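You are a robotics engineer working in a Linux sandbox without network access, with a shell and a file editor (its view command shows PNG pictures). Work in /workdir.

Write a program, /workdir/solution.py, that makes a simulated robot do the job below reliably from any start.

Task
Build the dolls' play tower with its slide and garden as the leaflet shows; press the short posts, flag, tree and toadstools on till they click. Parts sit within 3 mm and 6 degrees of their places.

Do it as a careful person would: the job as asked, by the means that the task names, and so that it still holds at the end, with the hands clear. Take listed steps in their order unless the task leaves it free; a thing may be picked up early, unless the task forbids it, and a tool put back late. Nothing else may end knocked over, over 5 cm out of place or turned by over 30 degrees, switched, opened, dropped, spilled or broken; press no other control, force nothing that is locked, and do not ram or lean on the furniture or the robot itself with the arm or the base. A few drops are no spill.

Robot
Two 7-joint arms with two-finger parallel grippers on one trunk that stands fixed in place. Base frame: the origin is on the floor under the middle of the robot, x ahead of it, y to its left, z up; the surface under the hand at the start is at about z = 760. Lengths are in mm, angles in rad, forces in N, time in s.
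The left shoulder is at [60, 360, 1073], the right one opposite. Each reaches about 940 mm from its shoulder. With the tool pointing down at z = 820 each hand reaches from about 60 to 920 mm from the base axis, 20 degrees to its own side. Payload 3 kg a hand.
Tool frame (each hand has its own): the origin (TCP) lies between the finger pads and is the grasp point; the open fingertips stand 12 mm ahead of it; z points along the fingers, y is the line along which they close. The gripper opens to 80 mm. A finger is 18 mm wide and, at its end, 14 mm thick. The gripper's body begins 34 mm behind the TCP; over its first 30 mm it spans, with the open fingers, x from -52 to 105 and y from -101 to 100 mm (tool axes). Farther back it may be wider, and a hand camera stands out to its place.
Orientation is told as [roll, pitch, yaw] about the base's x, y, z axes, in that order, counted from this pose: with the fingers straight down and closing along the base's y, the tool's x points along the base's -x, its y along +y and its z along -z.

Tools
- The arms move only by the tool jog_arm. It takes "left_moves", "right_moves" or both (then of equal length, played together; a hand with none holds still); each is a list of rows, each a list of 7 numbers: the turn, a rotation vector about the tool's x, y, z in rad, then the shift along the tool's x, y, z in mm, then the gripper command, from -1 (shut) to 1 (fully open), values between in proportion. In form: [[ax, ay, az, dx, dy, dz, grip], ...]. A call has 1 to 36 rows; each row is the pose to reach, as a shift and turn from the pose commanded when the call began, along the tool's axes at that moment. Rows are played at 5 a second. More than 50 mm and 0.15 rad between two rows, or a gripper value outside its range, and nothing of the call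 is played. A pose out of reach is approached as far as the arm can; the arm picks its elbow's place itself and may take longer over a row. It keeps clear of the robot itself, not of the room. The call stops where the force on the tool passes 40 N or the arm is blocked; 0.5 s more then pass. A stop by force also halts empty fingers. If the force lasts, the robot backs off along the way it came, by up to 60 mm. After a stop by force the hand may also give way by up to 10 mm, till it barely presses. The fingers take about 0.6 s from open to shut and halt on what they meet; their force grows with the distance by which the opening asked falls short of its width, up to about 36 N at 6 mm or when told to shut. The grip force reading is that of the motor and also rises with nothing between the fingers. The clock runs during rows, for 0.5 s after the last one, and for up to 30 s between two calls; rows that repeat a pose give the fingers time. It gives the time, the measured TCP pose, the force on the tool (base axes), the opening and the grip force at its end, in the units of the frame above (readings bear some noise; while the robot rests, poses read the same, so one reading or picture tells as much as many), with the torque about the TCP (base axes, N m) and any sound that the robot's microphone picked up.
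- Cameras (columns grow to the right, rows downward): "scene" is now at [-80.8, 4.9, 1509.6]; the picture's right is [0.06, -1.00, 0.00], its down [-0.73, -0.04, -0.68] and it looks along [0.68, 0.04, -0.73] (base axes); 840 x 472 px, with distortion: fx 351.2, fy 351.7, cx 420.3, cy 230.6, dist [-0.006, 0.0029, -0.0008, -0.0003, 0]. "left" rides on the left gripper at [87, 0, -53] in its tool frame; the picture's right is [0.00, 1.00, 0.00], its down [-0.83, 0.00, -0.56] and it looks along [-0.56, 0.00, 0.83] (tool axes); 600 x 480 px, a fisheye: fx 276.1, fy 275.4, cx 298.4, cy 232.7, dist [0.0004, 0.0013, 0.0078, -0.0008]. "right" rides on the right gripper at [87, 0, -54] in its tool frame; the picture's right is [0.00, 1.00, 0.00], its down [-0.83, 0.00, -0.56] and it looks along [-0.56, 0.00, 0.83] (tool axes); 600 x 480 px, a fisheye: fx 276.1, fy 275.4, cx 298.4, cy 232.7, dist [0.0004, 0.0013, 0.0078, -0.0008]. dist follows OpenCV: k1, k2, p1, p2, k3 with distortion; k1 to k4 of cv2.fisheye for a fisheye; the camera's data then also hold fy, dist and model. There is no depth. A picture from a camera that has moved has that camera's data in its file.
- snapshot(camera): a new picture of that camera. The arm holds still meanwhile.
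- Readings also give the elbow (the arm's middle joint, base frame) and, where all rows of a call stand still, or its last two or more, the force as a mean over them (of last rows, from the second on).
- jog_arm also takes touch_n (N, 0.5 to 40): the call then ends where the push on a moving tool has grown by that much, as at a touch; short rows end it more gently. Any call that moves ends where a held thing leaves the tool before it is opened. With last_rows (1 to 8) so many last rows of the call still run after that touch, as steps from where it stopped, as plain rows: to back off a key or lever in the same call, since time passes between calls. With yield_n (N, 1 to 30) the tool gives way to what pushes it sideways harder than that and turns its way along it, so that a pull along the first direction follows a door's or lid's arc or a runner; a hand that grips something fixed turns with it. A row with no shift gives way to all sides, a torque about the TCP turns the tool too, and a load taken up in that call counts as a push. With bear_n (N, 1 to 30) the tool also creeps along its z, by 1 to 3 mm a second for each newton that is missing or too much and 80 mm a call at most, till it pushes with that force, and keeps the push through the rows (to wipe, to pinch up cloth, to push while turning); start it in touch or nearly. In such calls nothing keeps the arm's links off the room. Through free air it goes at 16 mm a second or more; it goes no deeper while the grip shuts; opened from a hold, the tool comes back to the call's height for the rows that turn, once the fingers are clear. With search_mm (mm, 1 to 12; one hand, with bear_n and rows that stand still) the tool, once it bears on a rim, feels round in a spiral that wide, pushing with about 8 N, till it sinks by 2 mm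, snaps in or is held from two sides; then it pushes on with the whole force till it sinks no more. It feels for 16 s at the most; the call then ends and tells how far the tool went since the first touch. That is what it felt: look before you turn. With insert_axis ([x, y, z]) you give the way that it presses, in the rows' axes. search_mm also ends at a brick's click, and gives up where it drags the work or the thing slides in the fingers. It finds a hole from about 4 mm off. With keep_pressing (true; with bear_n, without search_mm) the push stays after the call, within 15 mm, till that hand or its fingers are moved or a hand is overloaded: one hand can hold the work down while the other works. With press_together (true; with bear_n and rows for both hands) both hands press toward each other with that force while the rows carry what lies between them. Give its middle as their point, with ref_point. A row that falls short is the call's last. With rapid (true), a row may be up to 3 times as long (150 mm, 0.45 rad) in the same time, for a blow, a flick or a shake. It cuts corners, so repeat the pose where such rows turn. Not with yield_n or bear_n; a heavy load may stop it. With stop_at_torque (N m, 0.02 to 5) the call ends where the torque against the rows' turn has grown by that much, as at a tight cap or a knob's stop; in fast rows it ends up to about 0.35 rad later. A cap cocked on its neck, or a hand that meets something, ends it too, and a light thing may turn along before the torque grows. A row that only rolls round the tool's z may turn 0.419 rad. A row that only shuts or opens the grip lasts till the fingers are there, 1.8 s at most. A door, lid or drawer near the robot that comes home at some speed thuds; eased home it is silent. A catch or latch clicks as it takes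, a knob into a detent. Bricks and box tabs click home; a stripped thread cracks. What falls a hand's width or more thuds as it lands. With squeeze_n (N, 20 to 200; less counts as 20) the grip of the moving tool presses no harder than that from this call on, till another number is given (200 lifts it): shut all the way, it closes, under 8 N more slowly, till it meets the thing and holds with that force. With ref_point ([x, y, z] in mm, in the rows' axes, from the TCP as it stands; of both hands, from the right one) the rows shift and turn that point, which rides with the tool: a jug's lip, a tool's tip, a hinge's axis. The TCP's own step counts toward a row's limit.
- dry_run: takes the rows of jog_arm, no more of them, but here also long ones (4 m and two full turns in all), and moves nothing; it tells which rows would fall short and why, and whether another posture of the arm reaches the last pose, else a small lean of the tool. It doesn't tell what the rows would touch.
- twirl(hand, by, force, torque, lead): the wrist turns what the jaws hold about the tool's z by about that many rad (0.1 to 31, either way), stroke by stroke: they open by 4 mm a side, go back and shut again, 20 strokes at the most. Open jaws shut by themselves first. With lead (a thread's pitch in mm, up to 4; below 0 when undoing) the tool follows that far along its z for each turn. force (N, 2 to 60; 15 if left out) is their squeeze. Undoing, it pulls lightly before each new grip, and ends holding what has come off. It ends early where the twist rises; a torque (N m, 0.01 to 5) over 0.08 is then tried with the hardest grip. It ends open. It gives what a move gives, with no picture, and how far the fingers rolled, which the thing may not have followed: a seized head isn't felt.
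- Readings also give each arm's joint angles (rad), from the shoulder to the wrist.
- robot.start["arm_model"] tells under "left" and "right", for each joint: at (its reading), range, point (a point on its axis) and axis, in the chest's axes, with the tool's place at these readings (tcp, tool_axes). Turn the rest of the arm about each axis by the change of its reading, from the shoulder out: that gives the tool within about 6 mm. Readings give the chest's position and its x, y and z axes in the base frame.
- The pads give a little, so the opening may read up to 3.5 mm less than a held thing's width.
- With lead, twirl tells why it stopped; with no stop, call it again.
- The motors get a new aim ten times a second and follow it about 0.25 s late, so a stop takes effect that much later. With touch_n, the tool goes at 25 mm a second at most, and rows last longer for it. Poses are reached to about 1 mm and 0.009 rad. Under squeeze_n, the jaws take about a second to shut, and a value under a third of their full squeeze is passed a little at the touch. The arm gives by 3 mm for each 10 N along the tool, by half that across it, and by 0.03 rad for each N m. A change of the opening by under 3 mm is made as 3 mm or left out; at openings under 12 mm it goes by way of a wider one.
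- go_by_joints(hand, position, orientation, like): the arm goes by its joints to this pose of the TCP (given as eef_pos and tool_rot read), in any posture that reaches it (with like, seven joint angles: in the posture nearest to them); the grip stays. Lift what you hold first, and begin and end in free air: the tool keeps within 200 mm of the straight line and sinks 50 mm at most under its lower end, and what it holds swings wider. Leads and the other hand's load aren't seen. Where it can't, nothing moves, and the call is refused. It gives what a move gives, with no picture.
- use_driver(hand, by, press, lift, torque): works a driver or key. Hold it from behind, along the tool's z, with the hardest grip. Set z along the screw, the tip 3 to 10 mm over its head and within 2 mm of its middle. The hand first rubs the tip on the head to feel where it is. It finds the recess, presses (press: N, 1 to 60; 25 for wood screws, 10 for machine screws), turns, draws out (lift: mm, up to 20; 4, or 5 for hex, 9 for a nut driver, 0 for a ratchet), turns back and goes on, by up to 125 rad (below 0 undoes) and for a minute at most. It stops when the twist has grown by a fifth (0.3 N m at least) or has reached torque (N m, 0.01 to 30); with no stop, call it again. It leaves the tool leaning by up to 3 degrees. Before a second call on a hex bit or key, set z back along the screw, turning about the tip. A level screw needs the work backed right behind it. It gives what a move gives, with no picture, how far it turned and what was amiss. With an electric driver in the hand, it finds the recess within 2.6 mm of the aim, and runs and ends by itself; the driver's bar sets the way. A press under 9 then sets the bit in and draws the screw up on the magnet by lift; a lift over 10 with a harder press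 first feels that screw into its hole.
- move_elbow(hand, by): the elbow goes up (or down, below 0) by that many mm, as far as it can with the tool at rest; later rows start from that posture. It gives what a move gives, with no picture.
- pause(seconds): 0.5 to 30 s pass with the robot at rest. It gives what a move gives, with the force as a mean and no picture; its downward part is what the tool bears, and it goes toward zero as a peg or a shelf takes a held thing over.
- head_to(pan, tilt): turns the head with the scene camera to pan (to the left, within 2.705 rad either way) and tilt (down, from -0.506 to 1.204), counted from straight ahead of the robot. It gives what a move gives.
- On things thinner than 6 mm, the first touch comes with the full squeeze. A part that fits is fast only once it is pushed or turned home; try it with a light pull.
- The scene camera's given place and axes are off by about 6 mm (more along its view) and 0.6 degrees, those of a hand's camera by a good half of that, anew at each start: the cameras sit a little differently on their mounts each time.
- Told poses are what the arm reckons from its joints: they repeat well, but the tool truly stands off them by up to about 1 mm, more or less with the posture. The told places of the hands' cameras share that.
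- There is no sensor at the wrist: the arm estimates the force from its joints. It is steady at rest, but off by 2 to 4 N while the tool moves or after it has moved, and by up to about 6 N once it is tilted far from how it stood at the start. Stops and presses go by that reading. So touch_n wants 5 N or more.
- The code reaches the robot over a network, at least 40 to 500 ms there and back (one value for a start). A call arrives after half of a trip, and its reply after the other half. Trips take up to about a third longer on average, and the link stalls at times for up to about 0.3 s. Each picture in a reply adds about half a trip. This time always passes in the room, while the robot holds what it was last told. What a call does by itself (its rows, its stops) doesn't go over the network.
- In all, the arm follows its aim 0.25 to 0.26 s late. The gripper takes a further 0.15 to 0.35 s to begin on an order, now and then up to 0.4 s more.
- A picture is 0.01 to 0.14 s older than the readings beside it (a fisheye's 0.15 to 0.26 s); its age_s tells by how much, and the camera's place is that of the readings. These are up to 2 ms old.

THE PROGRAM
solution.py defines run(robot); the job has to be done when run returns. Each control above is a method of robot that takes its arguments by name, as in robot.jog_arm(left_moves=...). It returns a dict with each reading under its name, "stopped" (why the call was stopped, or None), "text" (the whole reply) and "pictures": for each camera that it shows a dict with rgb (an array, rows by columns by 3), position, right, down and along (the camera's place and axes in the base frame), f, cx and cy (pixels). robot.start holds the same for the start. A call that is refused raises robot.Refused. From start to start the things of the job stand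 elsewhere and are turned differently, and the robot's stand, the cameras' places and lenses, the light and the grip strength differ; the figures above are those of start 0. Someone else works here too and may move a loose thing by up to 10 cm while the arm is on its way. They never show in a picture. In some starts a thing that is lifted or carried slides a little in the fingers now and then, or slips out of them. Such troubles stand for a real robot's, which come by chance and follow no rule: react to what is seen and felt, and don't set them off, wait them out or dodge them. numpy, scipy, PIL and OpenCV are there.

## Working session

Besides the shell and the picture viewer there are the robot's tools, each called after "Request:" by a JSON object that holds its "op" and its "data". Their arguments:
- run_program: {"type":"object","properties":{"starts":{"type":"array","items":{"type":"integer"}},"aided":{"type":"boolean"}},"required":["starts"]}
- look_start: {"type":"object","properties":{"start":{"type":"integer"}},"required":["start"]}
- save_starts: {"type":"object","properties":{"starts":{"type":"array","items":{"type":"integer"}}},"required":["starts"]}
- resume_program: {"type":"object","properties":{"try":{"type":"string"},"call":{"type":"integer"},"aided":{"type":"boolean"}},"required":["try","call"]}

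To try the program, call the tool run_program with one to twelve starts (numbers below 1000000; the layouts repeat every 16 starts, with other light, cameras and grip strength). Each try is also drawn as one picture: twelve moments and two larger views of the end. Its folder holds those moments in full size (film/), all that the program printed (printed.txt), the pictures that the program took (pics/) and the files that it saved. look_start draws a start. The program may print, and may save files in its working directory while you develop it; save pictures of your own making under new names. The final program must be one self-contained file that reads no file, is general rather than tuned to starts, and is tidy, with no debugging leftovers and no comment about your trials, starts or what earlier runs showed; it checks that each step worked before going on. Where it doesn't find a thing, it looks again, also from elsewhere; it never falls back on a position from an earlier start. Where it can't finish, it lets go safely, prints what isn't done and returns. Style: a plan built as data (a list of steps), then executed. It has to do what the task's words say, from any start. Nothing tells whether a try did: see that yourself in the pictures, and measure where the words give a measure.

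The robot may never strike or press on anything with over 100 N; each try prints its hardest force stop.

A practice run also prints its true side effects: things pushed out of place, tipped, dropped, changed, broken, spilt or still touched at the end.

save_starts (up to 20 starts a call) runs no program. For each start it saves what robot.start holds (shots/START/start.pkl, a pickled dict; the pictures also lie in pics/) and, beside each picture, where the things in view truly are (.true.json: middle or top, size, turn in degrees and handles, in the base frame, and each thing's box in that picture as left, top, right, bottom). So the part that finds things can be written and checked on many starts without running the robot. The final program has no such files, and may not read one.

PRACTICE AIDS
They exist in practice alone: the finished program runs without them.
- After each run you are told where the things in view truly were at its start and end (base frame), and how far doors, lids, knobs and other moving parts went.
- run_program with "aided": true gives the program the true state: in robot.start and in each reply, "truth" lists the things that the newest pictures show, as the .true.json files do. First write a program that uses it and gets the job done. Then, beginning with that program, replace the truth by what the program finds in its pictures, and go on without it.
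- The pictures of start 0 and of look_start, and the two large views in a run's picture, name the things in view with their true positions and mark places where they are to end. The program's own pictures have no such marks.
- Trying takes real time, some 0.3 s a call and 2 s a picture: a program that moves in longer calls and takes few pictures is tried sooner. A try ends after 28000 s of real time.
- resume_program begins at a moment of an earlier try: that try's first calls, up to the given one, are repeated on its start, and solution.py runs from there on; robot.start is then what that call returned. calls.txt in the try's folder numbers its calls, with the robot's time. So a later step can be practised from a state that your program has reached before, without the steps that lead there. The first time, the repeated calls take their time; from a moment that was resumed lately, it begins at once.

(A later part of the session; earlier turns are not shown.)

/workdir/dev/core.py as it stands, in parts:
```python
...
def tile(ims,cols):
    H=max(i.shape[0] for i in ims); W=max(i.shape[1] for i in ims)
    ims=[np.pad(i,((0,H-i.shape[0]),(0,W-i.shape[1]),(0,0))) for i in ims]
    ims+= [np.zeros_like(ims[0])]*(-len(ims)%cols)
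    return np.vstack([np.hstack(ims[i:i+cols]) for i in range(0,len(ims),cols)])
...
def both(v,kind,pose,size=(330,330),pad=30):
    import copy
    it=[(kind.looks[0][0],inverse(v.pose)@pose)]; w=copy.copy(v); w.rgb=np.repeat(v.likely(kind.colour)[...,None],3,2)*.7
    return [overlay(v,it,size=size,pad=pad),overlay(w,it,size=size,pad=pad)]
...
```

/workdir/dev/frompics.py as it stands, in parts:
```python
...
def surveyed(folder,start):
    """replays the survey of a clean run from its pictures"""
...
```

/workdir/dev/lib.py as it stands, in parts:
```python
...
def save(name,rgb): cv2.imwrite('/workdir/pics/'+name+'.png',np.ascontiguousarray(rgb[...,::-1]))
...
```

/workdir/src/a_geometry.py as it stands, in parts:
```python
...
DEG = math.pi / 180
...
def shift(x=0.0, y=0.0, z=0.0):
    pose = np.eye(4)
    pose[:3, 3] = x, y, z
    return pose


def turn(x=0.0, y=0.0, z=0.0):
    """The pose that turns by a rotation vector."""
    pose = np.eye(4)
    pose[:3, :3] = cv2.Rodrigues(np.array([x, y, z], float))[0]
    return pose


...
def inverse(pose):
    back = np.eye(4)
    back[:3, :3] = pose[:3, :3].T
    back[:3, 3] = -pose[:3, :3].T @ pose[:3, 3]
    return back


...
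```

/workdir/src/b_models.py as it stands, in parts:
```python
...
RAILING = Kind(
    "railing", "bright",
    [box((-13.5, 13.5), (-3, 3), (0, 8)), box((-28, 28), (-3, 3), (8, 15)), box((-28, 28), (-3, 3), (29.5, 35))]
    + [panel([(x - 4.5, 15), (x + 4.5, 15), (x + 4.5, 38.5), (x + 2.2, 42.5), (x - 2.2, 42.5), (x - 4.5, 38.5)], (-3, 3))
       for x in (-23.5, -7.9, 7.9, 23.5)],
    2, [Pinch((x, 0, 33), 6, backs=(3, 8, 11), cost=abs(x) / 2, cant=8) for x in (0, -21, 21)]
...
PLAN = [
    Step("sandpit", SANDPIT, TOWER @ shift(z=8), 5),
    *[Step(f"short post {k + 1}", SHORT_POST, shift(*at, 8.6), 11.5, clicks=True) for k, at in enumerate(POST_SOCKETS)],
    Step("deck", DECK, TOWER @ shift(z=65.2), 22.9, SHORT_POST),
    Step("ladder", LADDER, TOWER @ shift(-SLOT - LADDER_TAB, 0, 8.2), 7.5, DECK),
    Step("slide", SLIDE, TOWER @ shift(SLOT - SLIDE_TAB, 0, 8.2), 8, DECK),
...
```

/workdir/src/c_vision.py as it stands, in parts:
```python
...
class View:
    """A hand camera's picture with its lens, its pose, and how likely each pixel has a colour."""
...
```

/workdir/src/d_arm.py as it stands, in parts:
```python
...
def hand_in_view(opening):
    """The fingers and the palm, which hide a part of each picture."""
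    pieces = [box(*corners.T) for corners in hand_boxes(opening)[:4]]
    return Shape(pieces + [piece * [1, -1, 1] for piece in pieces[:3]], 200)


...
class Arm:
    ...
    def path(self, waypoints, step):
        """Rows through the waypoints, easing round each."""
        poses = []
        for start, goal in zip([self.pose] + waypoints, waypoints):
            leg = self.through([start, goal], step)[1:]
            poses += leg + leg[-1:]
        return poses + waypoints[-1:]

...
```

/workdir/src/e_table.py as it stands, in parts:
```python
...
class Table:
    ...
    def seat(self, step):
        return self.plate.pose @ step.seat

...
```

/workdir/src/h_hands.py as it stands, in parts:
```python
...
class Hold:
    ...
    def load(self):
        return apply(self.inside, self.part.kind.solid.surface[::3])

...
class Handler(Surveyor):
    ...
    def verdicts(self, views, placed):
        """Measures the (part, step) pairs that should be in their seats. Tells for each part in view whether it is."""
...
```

```bash
cd /workdir && sed -n 1,259p src/d_arm.py; cat runs/067_start174/pics/626_left.json
```

```text
# ---------------------------------------------------------------------------
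# The arms
# ---------------------------------------------------------------------------

FULL_OPENING = 80.0
WRIST_BACK, WRIST_OFFSET = 207.0, 88.0
UPPER_ARM, FOREARM = 326.6, 392.8
SHORTEST_STRETCH, LONGEST_STRETCH = 220.0, 708.0
SPIN_RANGE = (-201 * DEG, 112 * DEG)
LEAST_BEND = 45 * DEG         # between the fingers and the line from the shoulder to the wrist
GREATEST_SWIVEL = 28 * DEG    # of the elbow from its highest place
WOUND = 2.3                   # a first joint beyond this has swung round behind the upper arm and is near its limit
NEUTRAL_HAND, NEUTRAL_JOINTS = (580, 400), [0.0, 0.0, 0.0, 2.0, 0.0, 1.1, 0.0]
PARKED_HAND, PARKED_FOREARM = (380, 520), (170, 400)      # ahead and to the arm's own side
ARM_GAP = 270.0               # from the wrist to the other arm's parked forearm
GIVE = 0.55                   # mm for each newton
GUARD = 9.0                   # the force at which a move near things ends
TOUCHED, OVERLOADED, LEFT_THE_TOOL = "changed by as much as was asked", "passed its limit", "left the tool"


@cache
def hand_boxes(opening):
    """The hand as (lowest corner, highest corner) of boxes in the tool's frame, each mirrored in y; pads first."""
    inner = opening / 2
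    return np.array([
        [(-9, inner, -7), (9, inner + 14, 12)],
        [(-10, inner + 1, -15), (10, inner + 19, -7)],
        [(-11, inner + 3, -34), (11, inner + 26, -15)],
        [(-22, -103, -75), (22, 103, -34)],
        [(-32, -103, -112), (32, 103, -75)],
        [(-53, -17, -85), (-20, 17, -44)],
        [(75, -15, -88), (112, 15, -46)],
        [(20, -15, -105), (100, 15, -80)],
        [(-46, -90, -160), (46, 90, -112)],
        [(-48, -48, -270), (48, 48, -160)],
    ], np.float32)


# The dark pads as they show with the fingers wide open.
OPEN_PADS = [Shape([box((-9.3, 9.9), (side * 40.55, side * 49.1), (-5.5, 8.5))]) for side in (1, -1)]


def hand_in_view(opening):
    """The fingers and the palm, which hide a part of each picture."""
    pieces = [box(*corners.T) for corners in hand_boxes(opening)[:4]]
    return Shape(pieces + [piece * [1, -1, 1] for piece in pieces[:3]], 200)


class Trouble(Exception):
    """A move or a check that did not work."""


class Changed(Trouble):
    """Something is no longer where it was."""


class Arm:
    """One arm with its gripper and camera: what it can reach, and the calls that move it."""

    def __init__(self, robot, name):
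        self.robot, self.name = robot, name
        self.side = 1 if name == "left" else -1
        self.shoulder = np.add(robot.start["chest position"], robot.start["arm_model"][name]["point"][1])
        self.clicks = 0
        self._read(robot.start)
        self.opening = FULL_OPENING
        self.camera = inverse(self.pose) @ told_pose(robot.start["pictures"][name])
        self.mount = np.eye(4)
        self.white_balance = white_balance(robot.start["pictures"][name])
        self.failures = []        # the tool's poses at which something did not work

    def _read(self, reply):
        self.reply = reply
        self.pose = shift(*reply[f"{self.name}_eef_pos"])
        self.pose[:3, :3] = Rotation.from_euler("xyz", reply[f"{self.name}_tool_rot"]).as_matrix() @ FINGERS_DOWN[:3, :3]
        self.width = reply[f"{self.name}_width"]
        self.force = np.array(reply[f"{self.name}_ft_force"], float)
        self.elbow = np.array(reply[f"{self.name}_elbow"], float)
        self.wound = abs(reply[f"{self.name}_joint angles"][0]) > WOUND
        self.clicks += any(sound in str(reply.get("heard")) for sound in ("snap", "click"))
        if reply.get("heard"):
            trace("heard", reply["heard"])

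    def _inward(self, position, axis):
        """The direction across the tool's axis in which the wrist joins the forearm."""
        toward = self.shoulder - position + WRIST_BACK * axis
        return unit(toward - axis * (toward @ axis))

    def wrist(self, pose):
        position, axis = pose[:3, 3], pose[:3, 2]
        return position - WRIST_BACK * axis + WRIST_OFFSET * self._inward(position, axis)

    def stretch(self, pose):
        return float(np.linalg.norm(self.wrist(pose) - self.shoulder))

    def spin(self, pose):
        """About the angle of the last joint, counted alike for both arms."""
        inward = self._inward(pose[:3, 3], pose[:3, 2])
        middle = sum(SPIN_RANGE) / 2
        return wrap(self.side * math.atan2(inward @ pose[:3, 1], inward @ pose[:3, 0]) - middle) + middle

    def posed(self, position, axis, spin):
        """The tool's pose with this position, direction and angle of the last joint."""
        inward = self._inward(position, axis)
        pose = shift(*position)
        pose[:3, :3] = np.column_stack([inward, np.cross(axis, inward), axis])
        return pose @ turn(z=-self.side * spin)

    def gap_to_other(self, pose):
        x, y, _ = apply(pose, -UP * WRIST_BACK)
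        return math.dist((x, -self.side * y), PARKED_FOREARM)

    def reaches(self, pose, leeway=0.0):
        """Whether the pose is within the arm's limits, widened by so many mm or degrees."""
        return (SHORTEST_STRETCH - leeway < self.stretch(pose) < LONGEST_STRETCH + leeway
                and SPIN_RANGE[0] - leeway * DEG < self.spin(pose) < SPIN_RANGE[1] + leeway * DEG
                and pose[:3, 2] @ unit(apply(pose, -UP * WRIST_BACK) - self.shoulder) < math.cos(LEAST_BEND - leeway * DEG)
                and self.gap_to_other(pose) > ARM_GAP - leeway)

    def drawn_in(self, pose):
        """The pose, moved level toward the shoulder or away from it as far as is needed to reach it."""
        offset = self.wrist(pose) - self.shoulder
        least, most = (math.sqrt(max(span ** 2 - offset[2] ** 2, 0)) for span in (SHORTEST_STRETCH + 100, LONGEST_STRETCH - 2))
        return shift(*unit(offset[:2]) * np.clip(np.linalg.norm(offset[:2]), least, most) - offset[:2]) @ pose

    def forearm(self, pose):
        """Points along the forearm, from the wrist on, with the elbow up."""
        wrist = self.wrist(pose)
        span = np.linalg.norm(self.shoulder - wrist)
        along = (self.shoulder - wrist) / span
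        cosine = min((FOREARM ** 2 + span ** 2 - UPPER_ARM ** 2) / (2 * FOREARM * span), 1)
        direction = cosine * along + 0.5 * math.sqrt(1 - cosine ** 2) * unit(UP - along * along[2])
        return wrist + np.outer([0, 70, 140, 210], direction)

    def between(self, start, goal, share):
        """The pose a share of the way from start to goal that keeps the last joint in its range."""
        spins = self.spin(start), self.spin(goal)
        if angle_between(start, goal) < 0.3 and abs(spins[1] - spins[0]) < math.pi:
            return blend(start, goal, share)
        position, axis, spin = (a + (b - a) * share for a, b in ((start[:3, 3], goal[:3, 3]), (start[:3, 2], goal[:3, 2]), spins))
        return self.posed(position, unit(axis), spin)

    def through(self, waypoints, step, angle=0.14):
        """Poses through the waypoints, with the first of them, no farther apart than step and angle."""
        poses = waypoints[:1]
        for start, goal in zip(waypoints, waypoints[1:]):
            count, leg = math.ceil(max(distance(start, goal) / step, 1)), None
            while not leg or max(map(angle_between, leg, leg[1:])) > angle:
                leg = [self.between(start, goal, share) for share in np.linspace(0, 1, count + 1)]
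                count += 1 + count // 8
            if distance(start, goal) > 0.01 or angle_between(start, goal) > 1e-4:
                poses += leg[1:]
        return poses

    def outlook(self, target, distance_off, spin, tilt):
        """The tool's pose from which the camera looks at the target, as nearly as the arm reaches."""
        toward = target - self.shoulder
        pose = turn(z=math.atan2(toward[1], toward[0]) + self.side * spin) @ turn(y=tilt) @ FINGERS_DOWN
        pose[:3, 3] = target - apply(pose @ self.camera, UP * distance_off)
        return self.drawn_in(pose)

    def _rows(self, poses):
        steps = [inverse(self.pose) @ pose for pose in poses]
        return [[*map(float, rotation_vector(step)), *map(float, step[:3, 3]), self.opening / 40 - 1] for step in steps]

    def _order(self, control, **arguments):
        try:
            self._read(control(**arguments))
        except self.robot.Refused as refusal:
            raise Trouble(f"refused: {refusal}") from refusal

    def play(self, poses, **options):
        """Plays the poses as rows. Gives the reason if the arm stopped on the way."""
        for first in range(0, len(poses), 36):
            if first:
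                self.expect(poses[first - 1])
            self._order(self.robot.jog_arm, **{f"{self.name}_moves": self._rows(poses[first:first + 36])}, **options)
            if self.reply["stopped"]:
                return self.reply["stopped"]
        return None

    def raise_elbow(self):
        """Brings an elbow that has sunk to one side up again, where the reach and the room are reckoned for it."""
        along = unit(self.wrist(self.pose) - self.shoulder)
        out, up = (unit(way - along * (way @ along)) for way in (self.elbow - self.shoulder, UP))
        if out @ up < math.cos(GREATEST_SWIVEL):
            e0, p0 = self.elbow, self.pose; q0 = self.reply[f"{self.name}_joint angles"]  # dev
            self._order(self.robot.move_elbow, hand=self.name, by=300)
            trace("elbow", self.name, round(math.acos(out @ up) / DEG), e0.round(), self.elbow.round(), round(distance(p0, self.pose), 1), np.array(q0), np.array(self.reply[f"{self.name}_joint angles"]))

    def unwind(self, pose):
        """Goes to a pose in free air by the joints, into the posture that the reach is reckoned for."""
        orientation = Rotation.from_matrix((pose @ FINGERS_DOWN)[:3, :3]).as_euler("xyz")
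        q0, p0 = self.reply[f"{self.name}_joint angles"], self.pose  # dev
        self._order(self.robot.go_by_joints, hand=self.name, position=pose[:3, 3].tolist(), orientation=orientation.tolist(),
                    like=NEUTRAL_JOINTS)
        trace("unwound", self.name, np.array(q0), np.array(self.reply[f"{self.name}_joint angles"]), round(distance(p0, pose), 1), round(distance(self.pose, pose), 1), self.reply["stopped"])

    def path(self, waypoints, step):
        """Rows through the waypoints, easing round each."""
        poses = []
        for start, goal in zip([self.pose] + waypoints, waypoints):
            leg = self.through([start, goal], step)[1:]
            poses += leg + leg[-1:]
        return poses + waypoints[-1:]

    def expect(self, goal):
        if distance(self.pose, goal) > 10 or angle_between(self.pose, goal) > 0.07:
            trace("short", distance(self.pose, goal), angle_between(self.pose, goal), self.reply["text"][-300:])
            raise Trouble("the arm fell short")

    def move(self, waypoints, step):
        stopped = self.play(self.path(waypoints, step))
        if stopped:
            raise Trouble(stopped)
        self.expect(waypoints[-1])

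    def touch(self, poses, force):
        """Plays the poses till the force has grown by so much. Tells whether it has."""
        stopped = self.play(poses, touch_n=force)
        if stopped and TOUCHED not in stopped and OVERLOADED not in stopped:
            raise Trouble(stopped)
        return bool(stopped)

    def ease(self, waypoints, step=20.0):
        """Moves near things, and gives up if something resists twice in the same place."""
        poses, touched = self.path(waypoints, step), []
        while self.touch(poses, GUARD) and distance(self.pose, waypoints[-1]) > 2:
            trace("touched", round(distance(waypoints[-1], self.pose), 1), self.force)
            if len(touched) > 2 or any(distance(place, self.pose) < 2 for place in touched):
                raise Trouble("the hand met something")
            touched.append(self.pose)
            poses = poses[min(range(len(poses)), key=lambda k: distance(poses[k], self.pose)):]
        self.expect(waypoints[-1])

    def push(self, way, force):
        """Goes slowly along a vector till the force has grown by so much. Tells whether it has."""
        return self.touch(self.path([shift(*way) @ self.pose], 1.0), force)

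    def press(self, force):
        """Presses down from a touch, a little toward the shoulder, since the arm gives way outward under load."""
        inward = unit((self.shoulder - self.pose[:3, 3]) * [1, 1, 0])
        missing = max(force - max(self.force[2], 0), 5)
        start, way = self.pose, (0.15 * inward - UP) * (GIVE * missing + 3)
        if not self.push(way, missing):
            # Rows count from the pose that was asked, which now lies beyond the one that the hand has.
            self.play([shift(*(self.pose - start)[:3, 3] - way) @ self.pose])

    def grip(self, opening):
        self.opening = float(np.clip(opening, 0, FULL_OPENING))
        self.play([self.pose] * 2)

    def look(self):
        view = View(self.robot.snapshot(camera=self.name)["pictures"][self.name], self)
        self.pose = view.tool = view.told @ inverse(self.camera)
        view.hand = hand_in_view(self.width)
        return view


{"position": [787.6, -4.5, 1067.4], "right": [-0.3076, -0.9515, 0.0045], "down": [-0.8301, 0.2707, 0.4875], "along": [-0.4652, 0.1462, -0.8731], "f": 276.1, "cx": 298.4, "cy": 232.7, "fy": 275.4, "dist": [0.0004, 0.0013, 0.0078, -0.0008], "model": "fisheye", "age_s": 0.234}
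```

```bash
cd /workdir && cat > dev/t174.py <<'E'
from frompics import *
import frompics, core
def at_end(folder,start,plate):
    quiet=core.trace; core.trace=lambda *a:None
    b,views,r=surveyed(folder,start); core.trace=quiet
    t=b.table; t.plate.pose=shift(plate[0],plate[1],t.height)@turn(z=plate[2]*DEG)
    for st in PLAN:
        p=next(p for p in t.parts if p.kind is st.kind and not p.step); p.step=st; p.pose=t.seat(st); p.clicked=st.clicks; p.lost=False
    return b
def view(b,f):
    arm=[a for a in b.arms if a.name in os.path.basename(f)][0]
    v=View({**json.load(open(f[:-3]+'json')),'rgb':cv2.imread(f)[...,::-1]},arm); v.tool=v.told@inverse(arm.camera); v.hand=hand_in_view(80.); return v
if __name__=='__main__':
    b=at_end('067_start174',174,(664,36,-88)); t=b.table
    vs=[view(b,f) for f in sorted(glob.glob('/workdir/runs/067_start174/pics/*.png'))[-8:]]
    built=[p for p in t.parts if p.kind is RAILING]
    for part in (vs[:4],vs[4:]):
        print({p.step.name:s for p,s in b.verdicts(part,[(p,p.step) for p in built]).items()})
    p=built[1]; ims=[]
    for v in (vs[0],vs[1],vs[3],vs[7]): ims+=both(v,RAILING,p.pose)
    save('v',tile(ims,4))
E
cd dev && time python t174.py
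```

```text
plate [ 1.87 -0.8  -0.39] [ 0.05  0.02 -0.05] 0.91 1917
placed railing 1 [-0.38 -0.29  0.21] [-0.35  0.15 -0.27] 0.71 0.79 266 plate [665.87  35.2  760.  ]
placed railing 2 [0.88 0.69 0.06] [0.15 0.01 3.54] 0.32 0.62 54 plate [665.87  35.2  760.  ]
{'railing 1': True, 'railing 2': False}
plate [-0.75 -0.05 -0.38] [0.02 0.02 0.03] 0.95 1503
placed railing 1 [0. 0. 0.] [0. 0. 0.] 0.0 0.0 0 plate [665.11  35.16 760.  ]
placed railing 2 [ 1.07 -0.69 -9.52] [0.11 0.43 0.07] 0.71 0.97 85 plate [665.11  35.16 760.  ]
{'railing 2': np.False_}
real	0m33.881s
user	0m38.073s
sys	0m0.397s
```

View /workdir/pics/v.png

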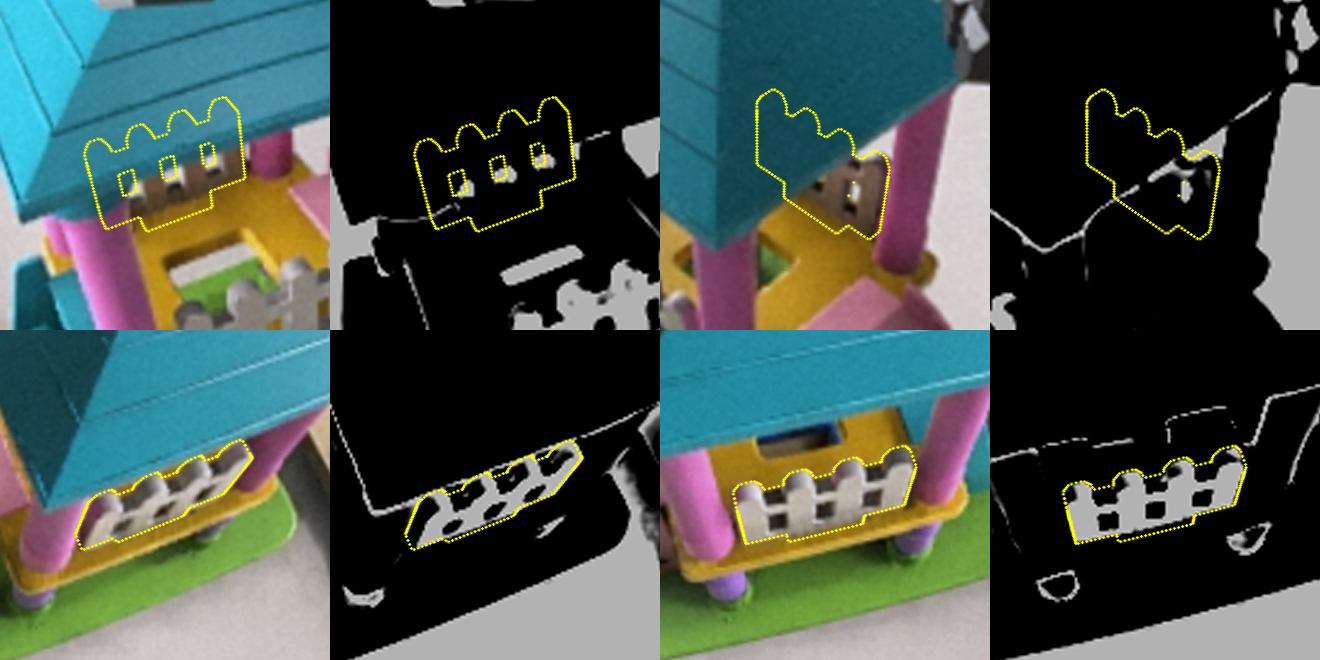

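```bash
cd /workdir && ls -d runs/059* runs/060* runs/067*; ls shots | tr '\n' ' '; nproc; python - <<'E'
import glob,os
for s in ('140','117'):
    fs=sorted(glob.glob(f'/workdir/runs/067_start{s}/pics/*.png'))
    print(s,' '.join(os.path.basename(f)[:-4].replace('_left','L').replace('_right','R') for f in fs))
E
grep -n -i "left the tool\|thud" runs/067_start117/calls.txt | head
```

```text
runs/059_start101
runs/059_start103
runs/059_start112
runs/059_start114
runs/059_start115
runs/059_start118
runs/059_start148
runs/059_start97
runs/060_start121
runs/060_start123
runs/060_start124
runs/060_start136
runs/060_start138
runs/060_start141
runs/060_start143
runs/060_start158
runs/067_start113
runs/067_start117
runs/067_start128
runs/067_start130
runs/067_start131
runs/067_start140
runs/067_start157
runs/067_start174
0 1 10 105 11 117 12 13 14 140 141 15 158 174 2 3 4 5 6 7 8 9 2
140 000L 000R 000_scene 002R 005L 009R 013L 016L 019L 022L 024L 027L 031L 038R 041R 044R 046R 049R 052R 055R 057R 060R 062R 066L 069L 071L 074L 078R 081R 087R 089R 091R 096R 098R 101R 107R 109R 111R 119R 121R 124R 126R 132R 134R 136R 150R 152R 154R 156R 162R 164R 166R 176R 179R 181R 183R 189R 191R 193R 206R 208R 212L 214L 219L 222L 224L 229L 232L 235L 237L 242L 244L 246L 255L 257L 260L 262L 267L 269L 271L 285L 287L 291R 293R 298R 300R 302R 315R 317R 322L 324L 329L 331L 333L 341L 343L 345L 347L 353L 355L 357L 362L 364L 367R 370R 372R 374R 378L 380L 386L 388L 390L 398L 400L 402L 404L 410L 412L 414L 422L 424L 426L 429L 434L 436L 438L 445L 447L 449L 452L 457L 459L 461L 472L 475L 477L 479L 484L 486L 488L 497L 500L 503R 505R 512R 514R 516R 531R 533R 535R 537R 539R 541R 543R 545R 547R 553R 555R 557R 565R 567R 569R 571R 576R 578R 581R 589R 591R 593R 595R 600R 602R 604R 616R 618R 621R 623R 628R 630R 632R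 639R 641R 644R 646R 651R 653R 655R 664R 666R 668R 670R 672R 675R
117 000L 000R 000_scene 002R 005L 009L 013R 018L 021L 024L 027L 030L 032L 038R 041R 044R 047R 050R 052R 055R 057R 060R 062R 066L 069L 071L 075L 079R 082R 088R 090R 092R 097R 099R 102R 104R 108R 110R 112R 115R 117R 119R 125R 127R 130R 151R 153R 157L 159L 166L 168L 170L 178L 180L 184R 186R 191R 193R 196R 205R 208R 211L 213L 220L 222L 224L 236L 238L 240L 243L 248L 250L 252L 260L 262L 264L 266L 272L 274L 276L 284L 287L 289L 291L 298L 302R 304R 307R 309R 312R 314R 317R 319R 321R 323R 329R 331R 333R 337R 339R 341R 346R 349R 351R 362R 364R 366R 369R 374R 376R 378R 386R 389R 393L 395L 400L 402L 404L 413L 415L 417L 419L 424L 427L 429L 435L 437L 440R 442R 445R 448R 452L 454L 459L 461L 463L 471L 473L 475L 477L 482L 484L 486L 494L 497L 499L 501L 506L 508L 510L 516L 518L 520L 523L 528L 530L 532L 538L 540L 542L 544L 550L 552L 554L 563L 565L 569R 571R 577R 580R 582R 590R 592R 594R 596R 601R 603R 605R 613R 615R 617R 619R 624R 626R 628R 640R 642R 645R 647R 652R 654R 656R 666R 668R 670R 672R 677R 679R 682R 692R 695R 697R 699R 701R 703R 706R 708R 710R 712R
```

```bash
cd /workdir && cat > dev/sheet.py <<'E'
import sys,glob,cv2,numpy as np,os
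d,a,b=sys.argv[1],int(sys.argv[2]),int(sys.argv[3]); out=sys.argv[4] if len(sys.argv)>4 else 'v'
fs=[f for f in sorted(glob.glob(f'/workdir/runs/{d}/pics/*.png')) if a<=int(os.path.basename(f).split('_')[0])<=b]
ims=[]
for f in fs:
    im=np.ascontiguousarray(cv2.imread(f)[::-1,::-1][40:400,100:500]); cv2.putText(im,os.path.basename(f)[:-4],(5,22),0,.7,(0,0,255),2); ims.append(im)
ims+=[np.zeros_like(ims[0])]*(-len(ims)%5)
cv2.imwrite(f'/workdir/pics/{out}.png',np.vstack([np.hstack(ims[i:i+5]) for i in range(0,len(ims),5)]))
E
python dev/sheet.py 067_start140 503 567 v; python dev/sheet.py 067_start117 302 366 w
```

```text
(no output)
```

Request:
{"op": "save_starts", "data": {"starts": [101,103,112,114,115,118,148,97,121,123,124,136,138,143,113,128,130,131,157]}}

```text
shots/101: start.pkl, pics/000_scene.true.json, pics/000_right.true.json, pics/000_left.true.json
shots/103: start.pkl, pics/000_scene.true.json, pics/000_right.true.json, pics/000_left.true.json
shots/112: start.pkl, pics/000_scene.true.json, pics/000_right.true.json, pics/000_left.true.json
shots/114: start.pkl, pics/000_scene.true.json, pics/000_right.true.json, pics/000_left.true.json
shots/115: start.pkl, pics/000_scene.true.json, pics/000_right.true.json, pics/000_left.true.json
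shots/118: start.pkl, pics/000_scene.true.json, pics/000_right.true.json, pics/000_left.true.json
shots/148: start.pkl, pics/000_scene.true.json, pics/000_right.true.json, pics/000_left.true.json
shots/97: start.pkl, pics/000_scene.true.json, pics/000_right.true.json, pics/000_left.true.json
shots/121: start.pkl, pics/000_scene.true.json, pics/000_right.true.json, pics/000_left.true.json
shots/123: start.pkl, pics/000_scene.true.json, pics/000_right.true.json, pics/000_left.true.json
shots/124: start.pkl, pics/000_scene.true.json, pics/000_right.true.json, pics/000_left.true.json
shots/136: start.pkl, pics/000_scene.true.json, pics/000_right.true.json, pics/000_left.true.json
shots/138: start.pkl, pics/000_scene.true.json, pics/000_right.true.json, pics/000_left.true.json
shots/143: start.pkl, pics/000_scene.true.json, pics/000_right.true.json, pics/000_left.true.json
shots/113: start.pkl, pics/000_scene.true.json, pics/000_right.true.json, pics/000_left.true.json
shots/128: start.pkl, pics/000_scene.true.json, pics/000_right.true.json, pics/000_left.true.json
shots/130: start.pkl, pics/000_scene.true.json, pics/000_right.true.json, pics/000_left.true.json
shots/131: start.pkl, pics/000_scene.true.json, pics/000_right.true.json, pics/000_left.true.json
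shots/157: start.pkl, pics/000_scene.true.json, pics/000_right.true.json, pics/000_left.true.json
```

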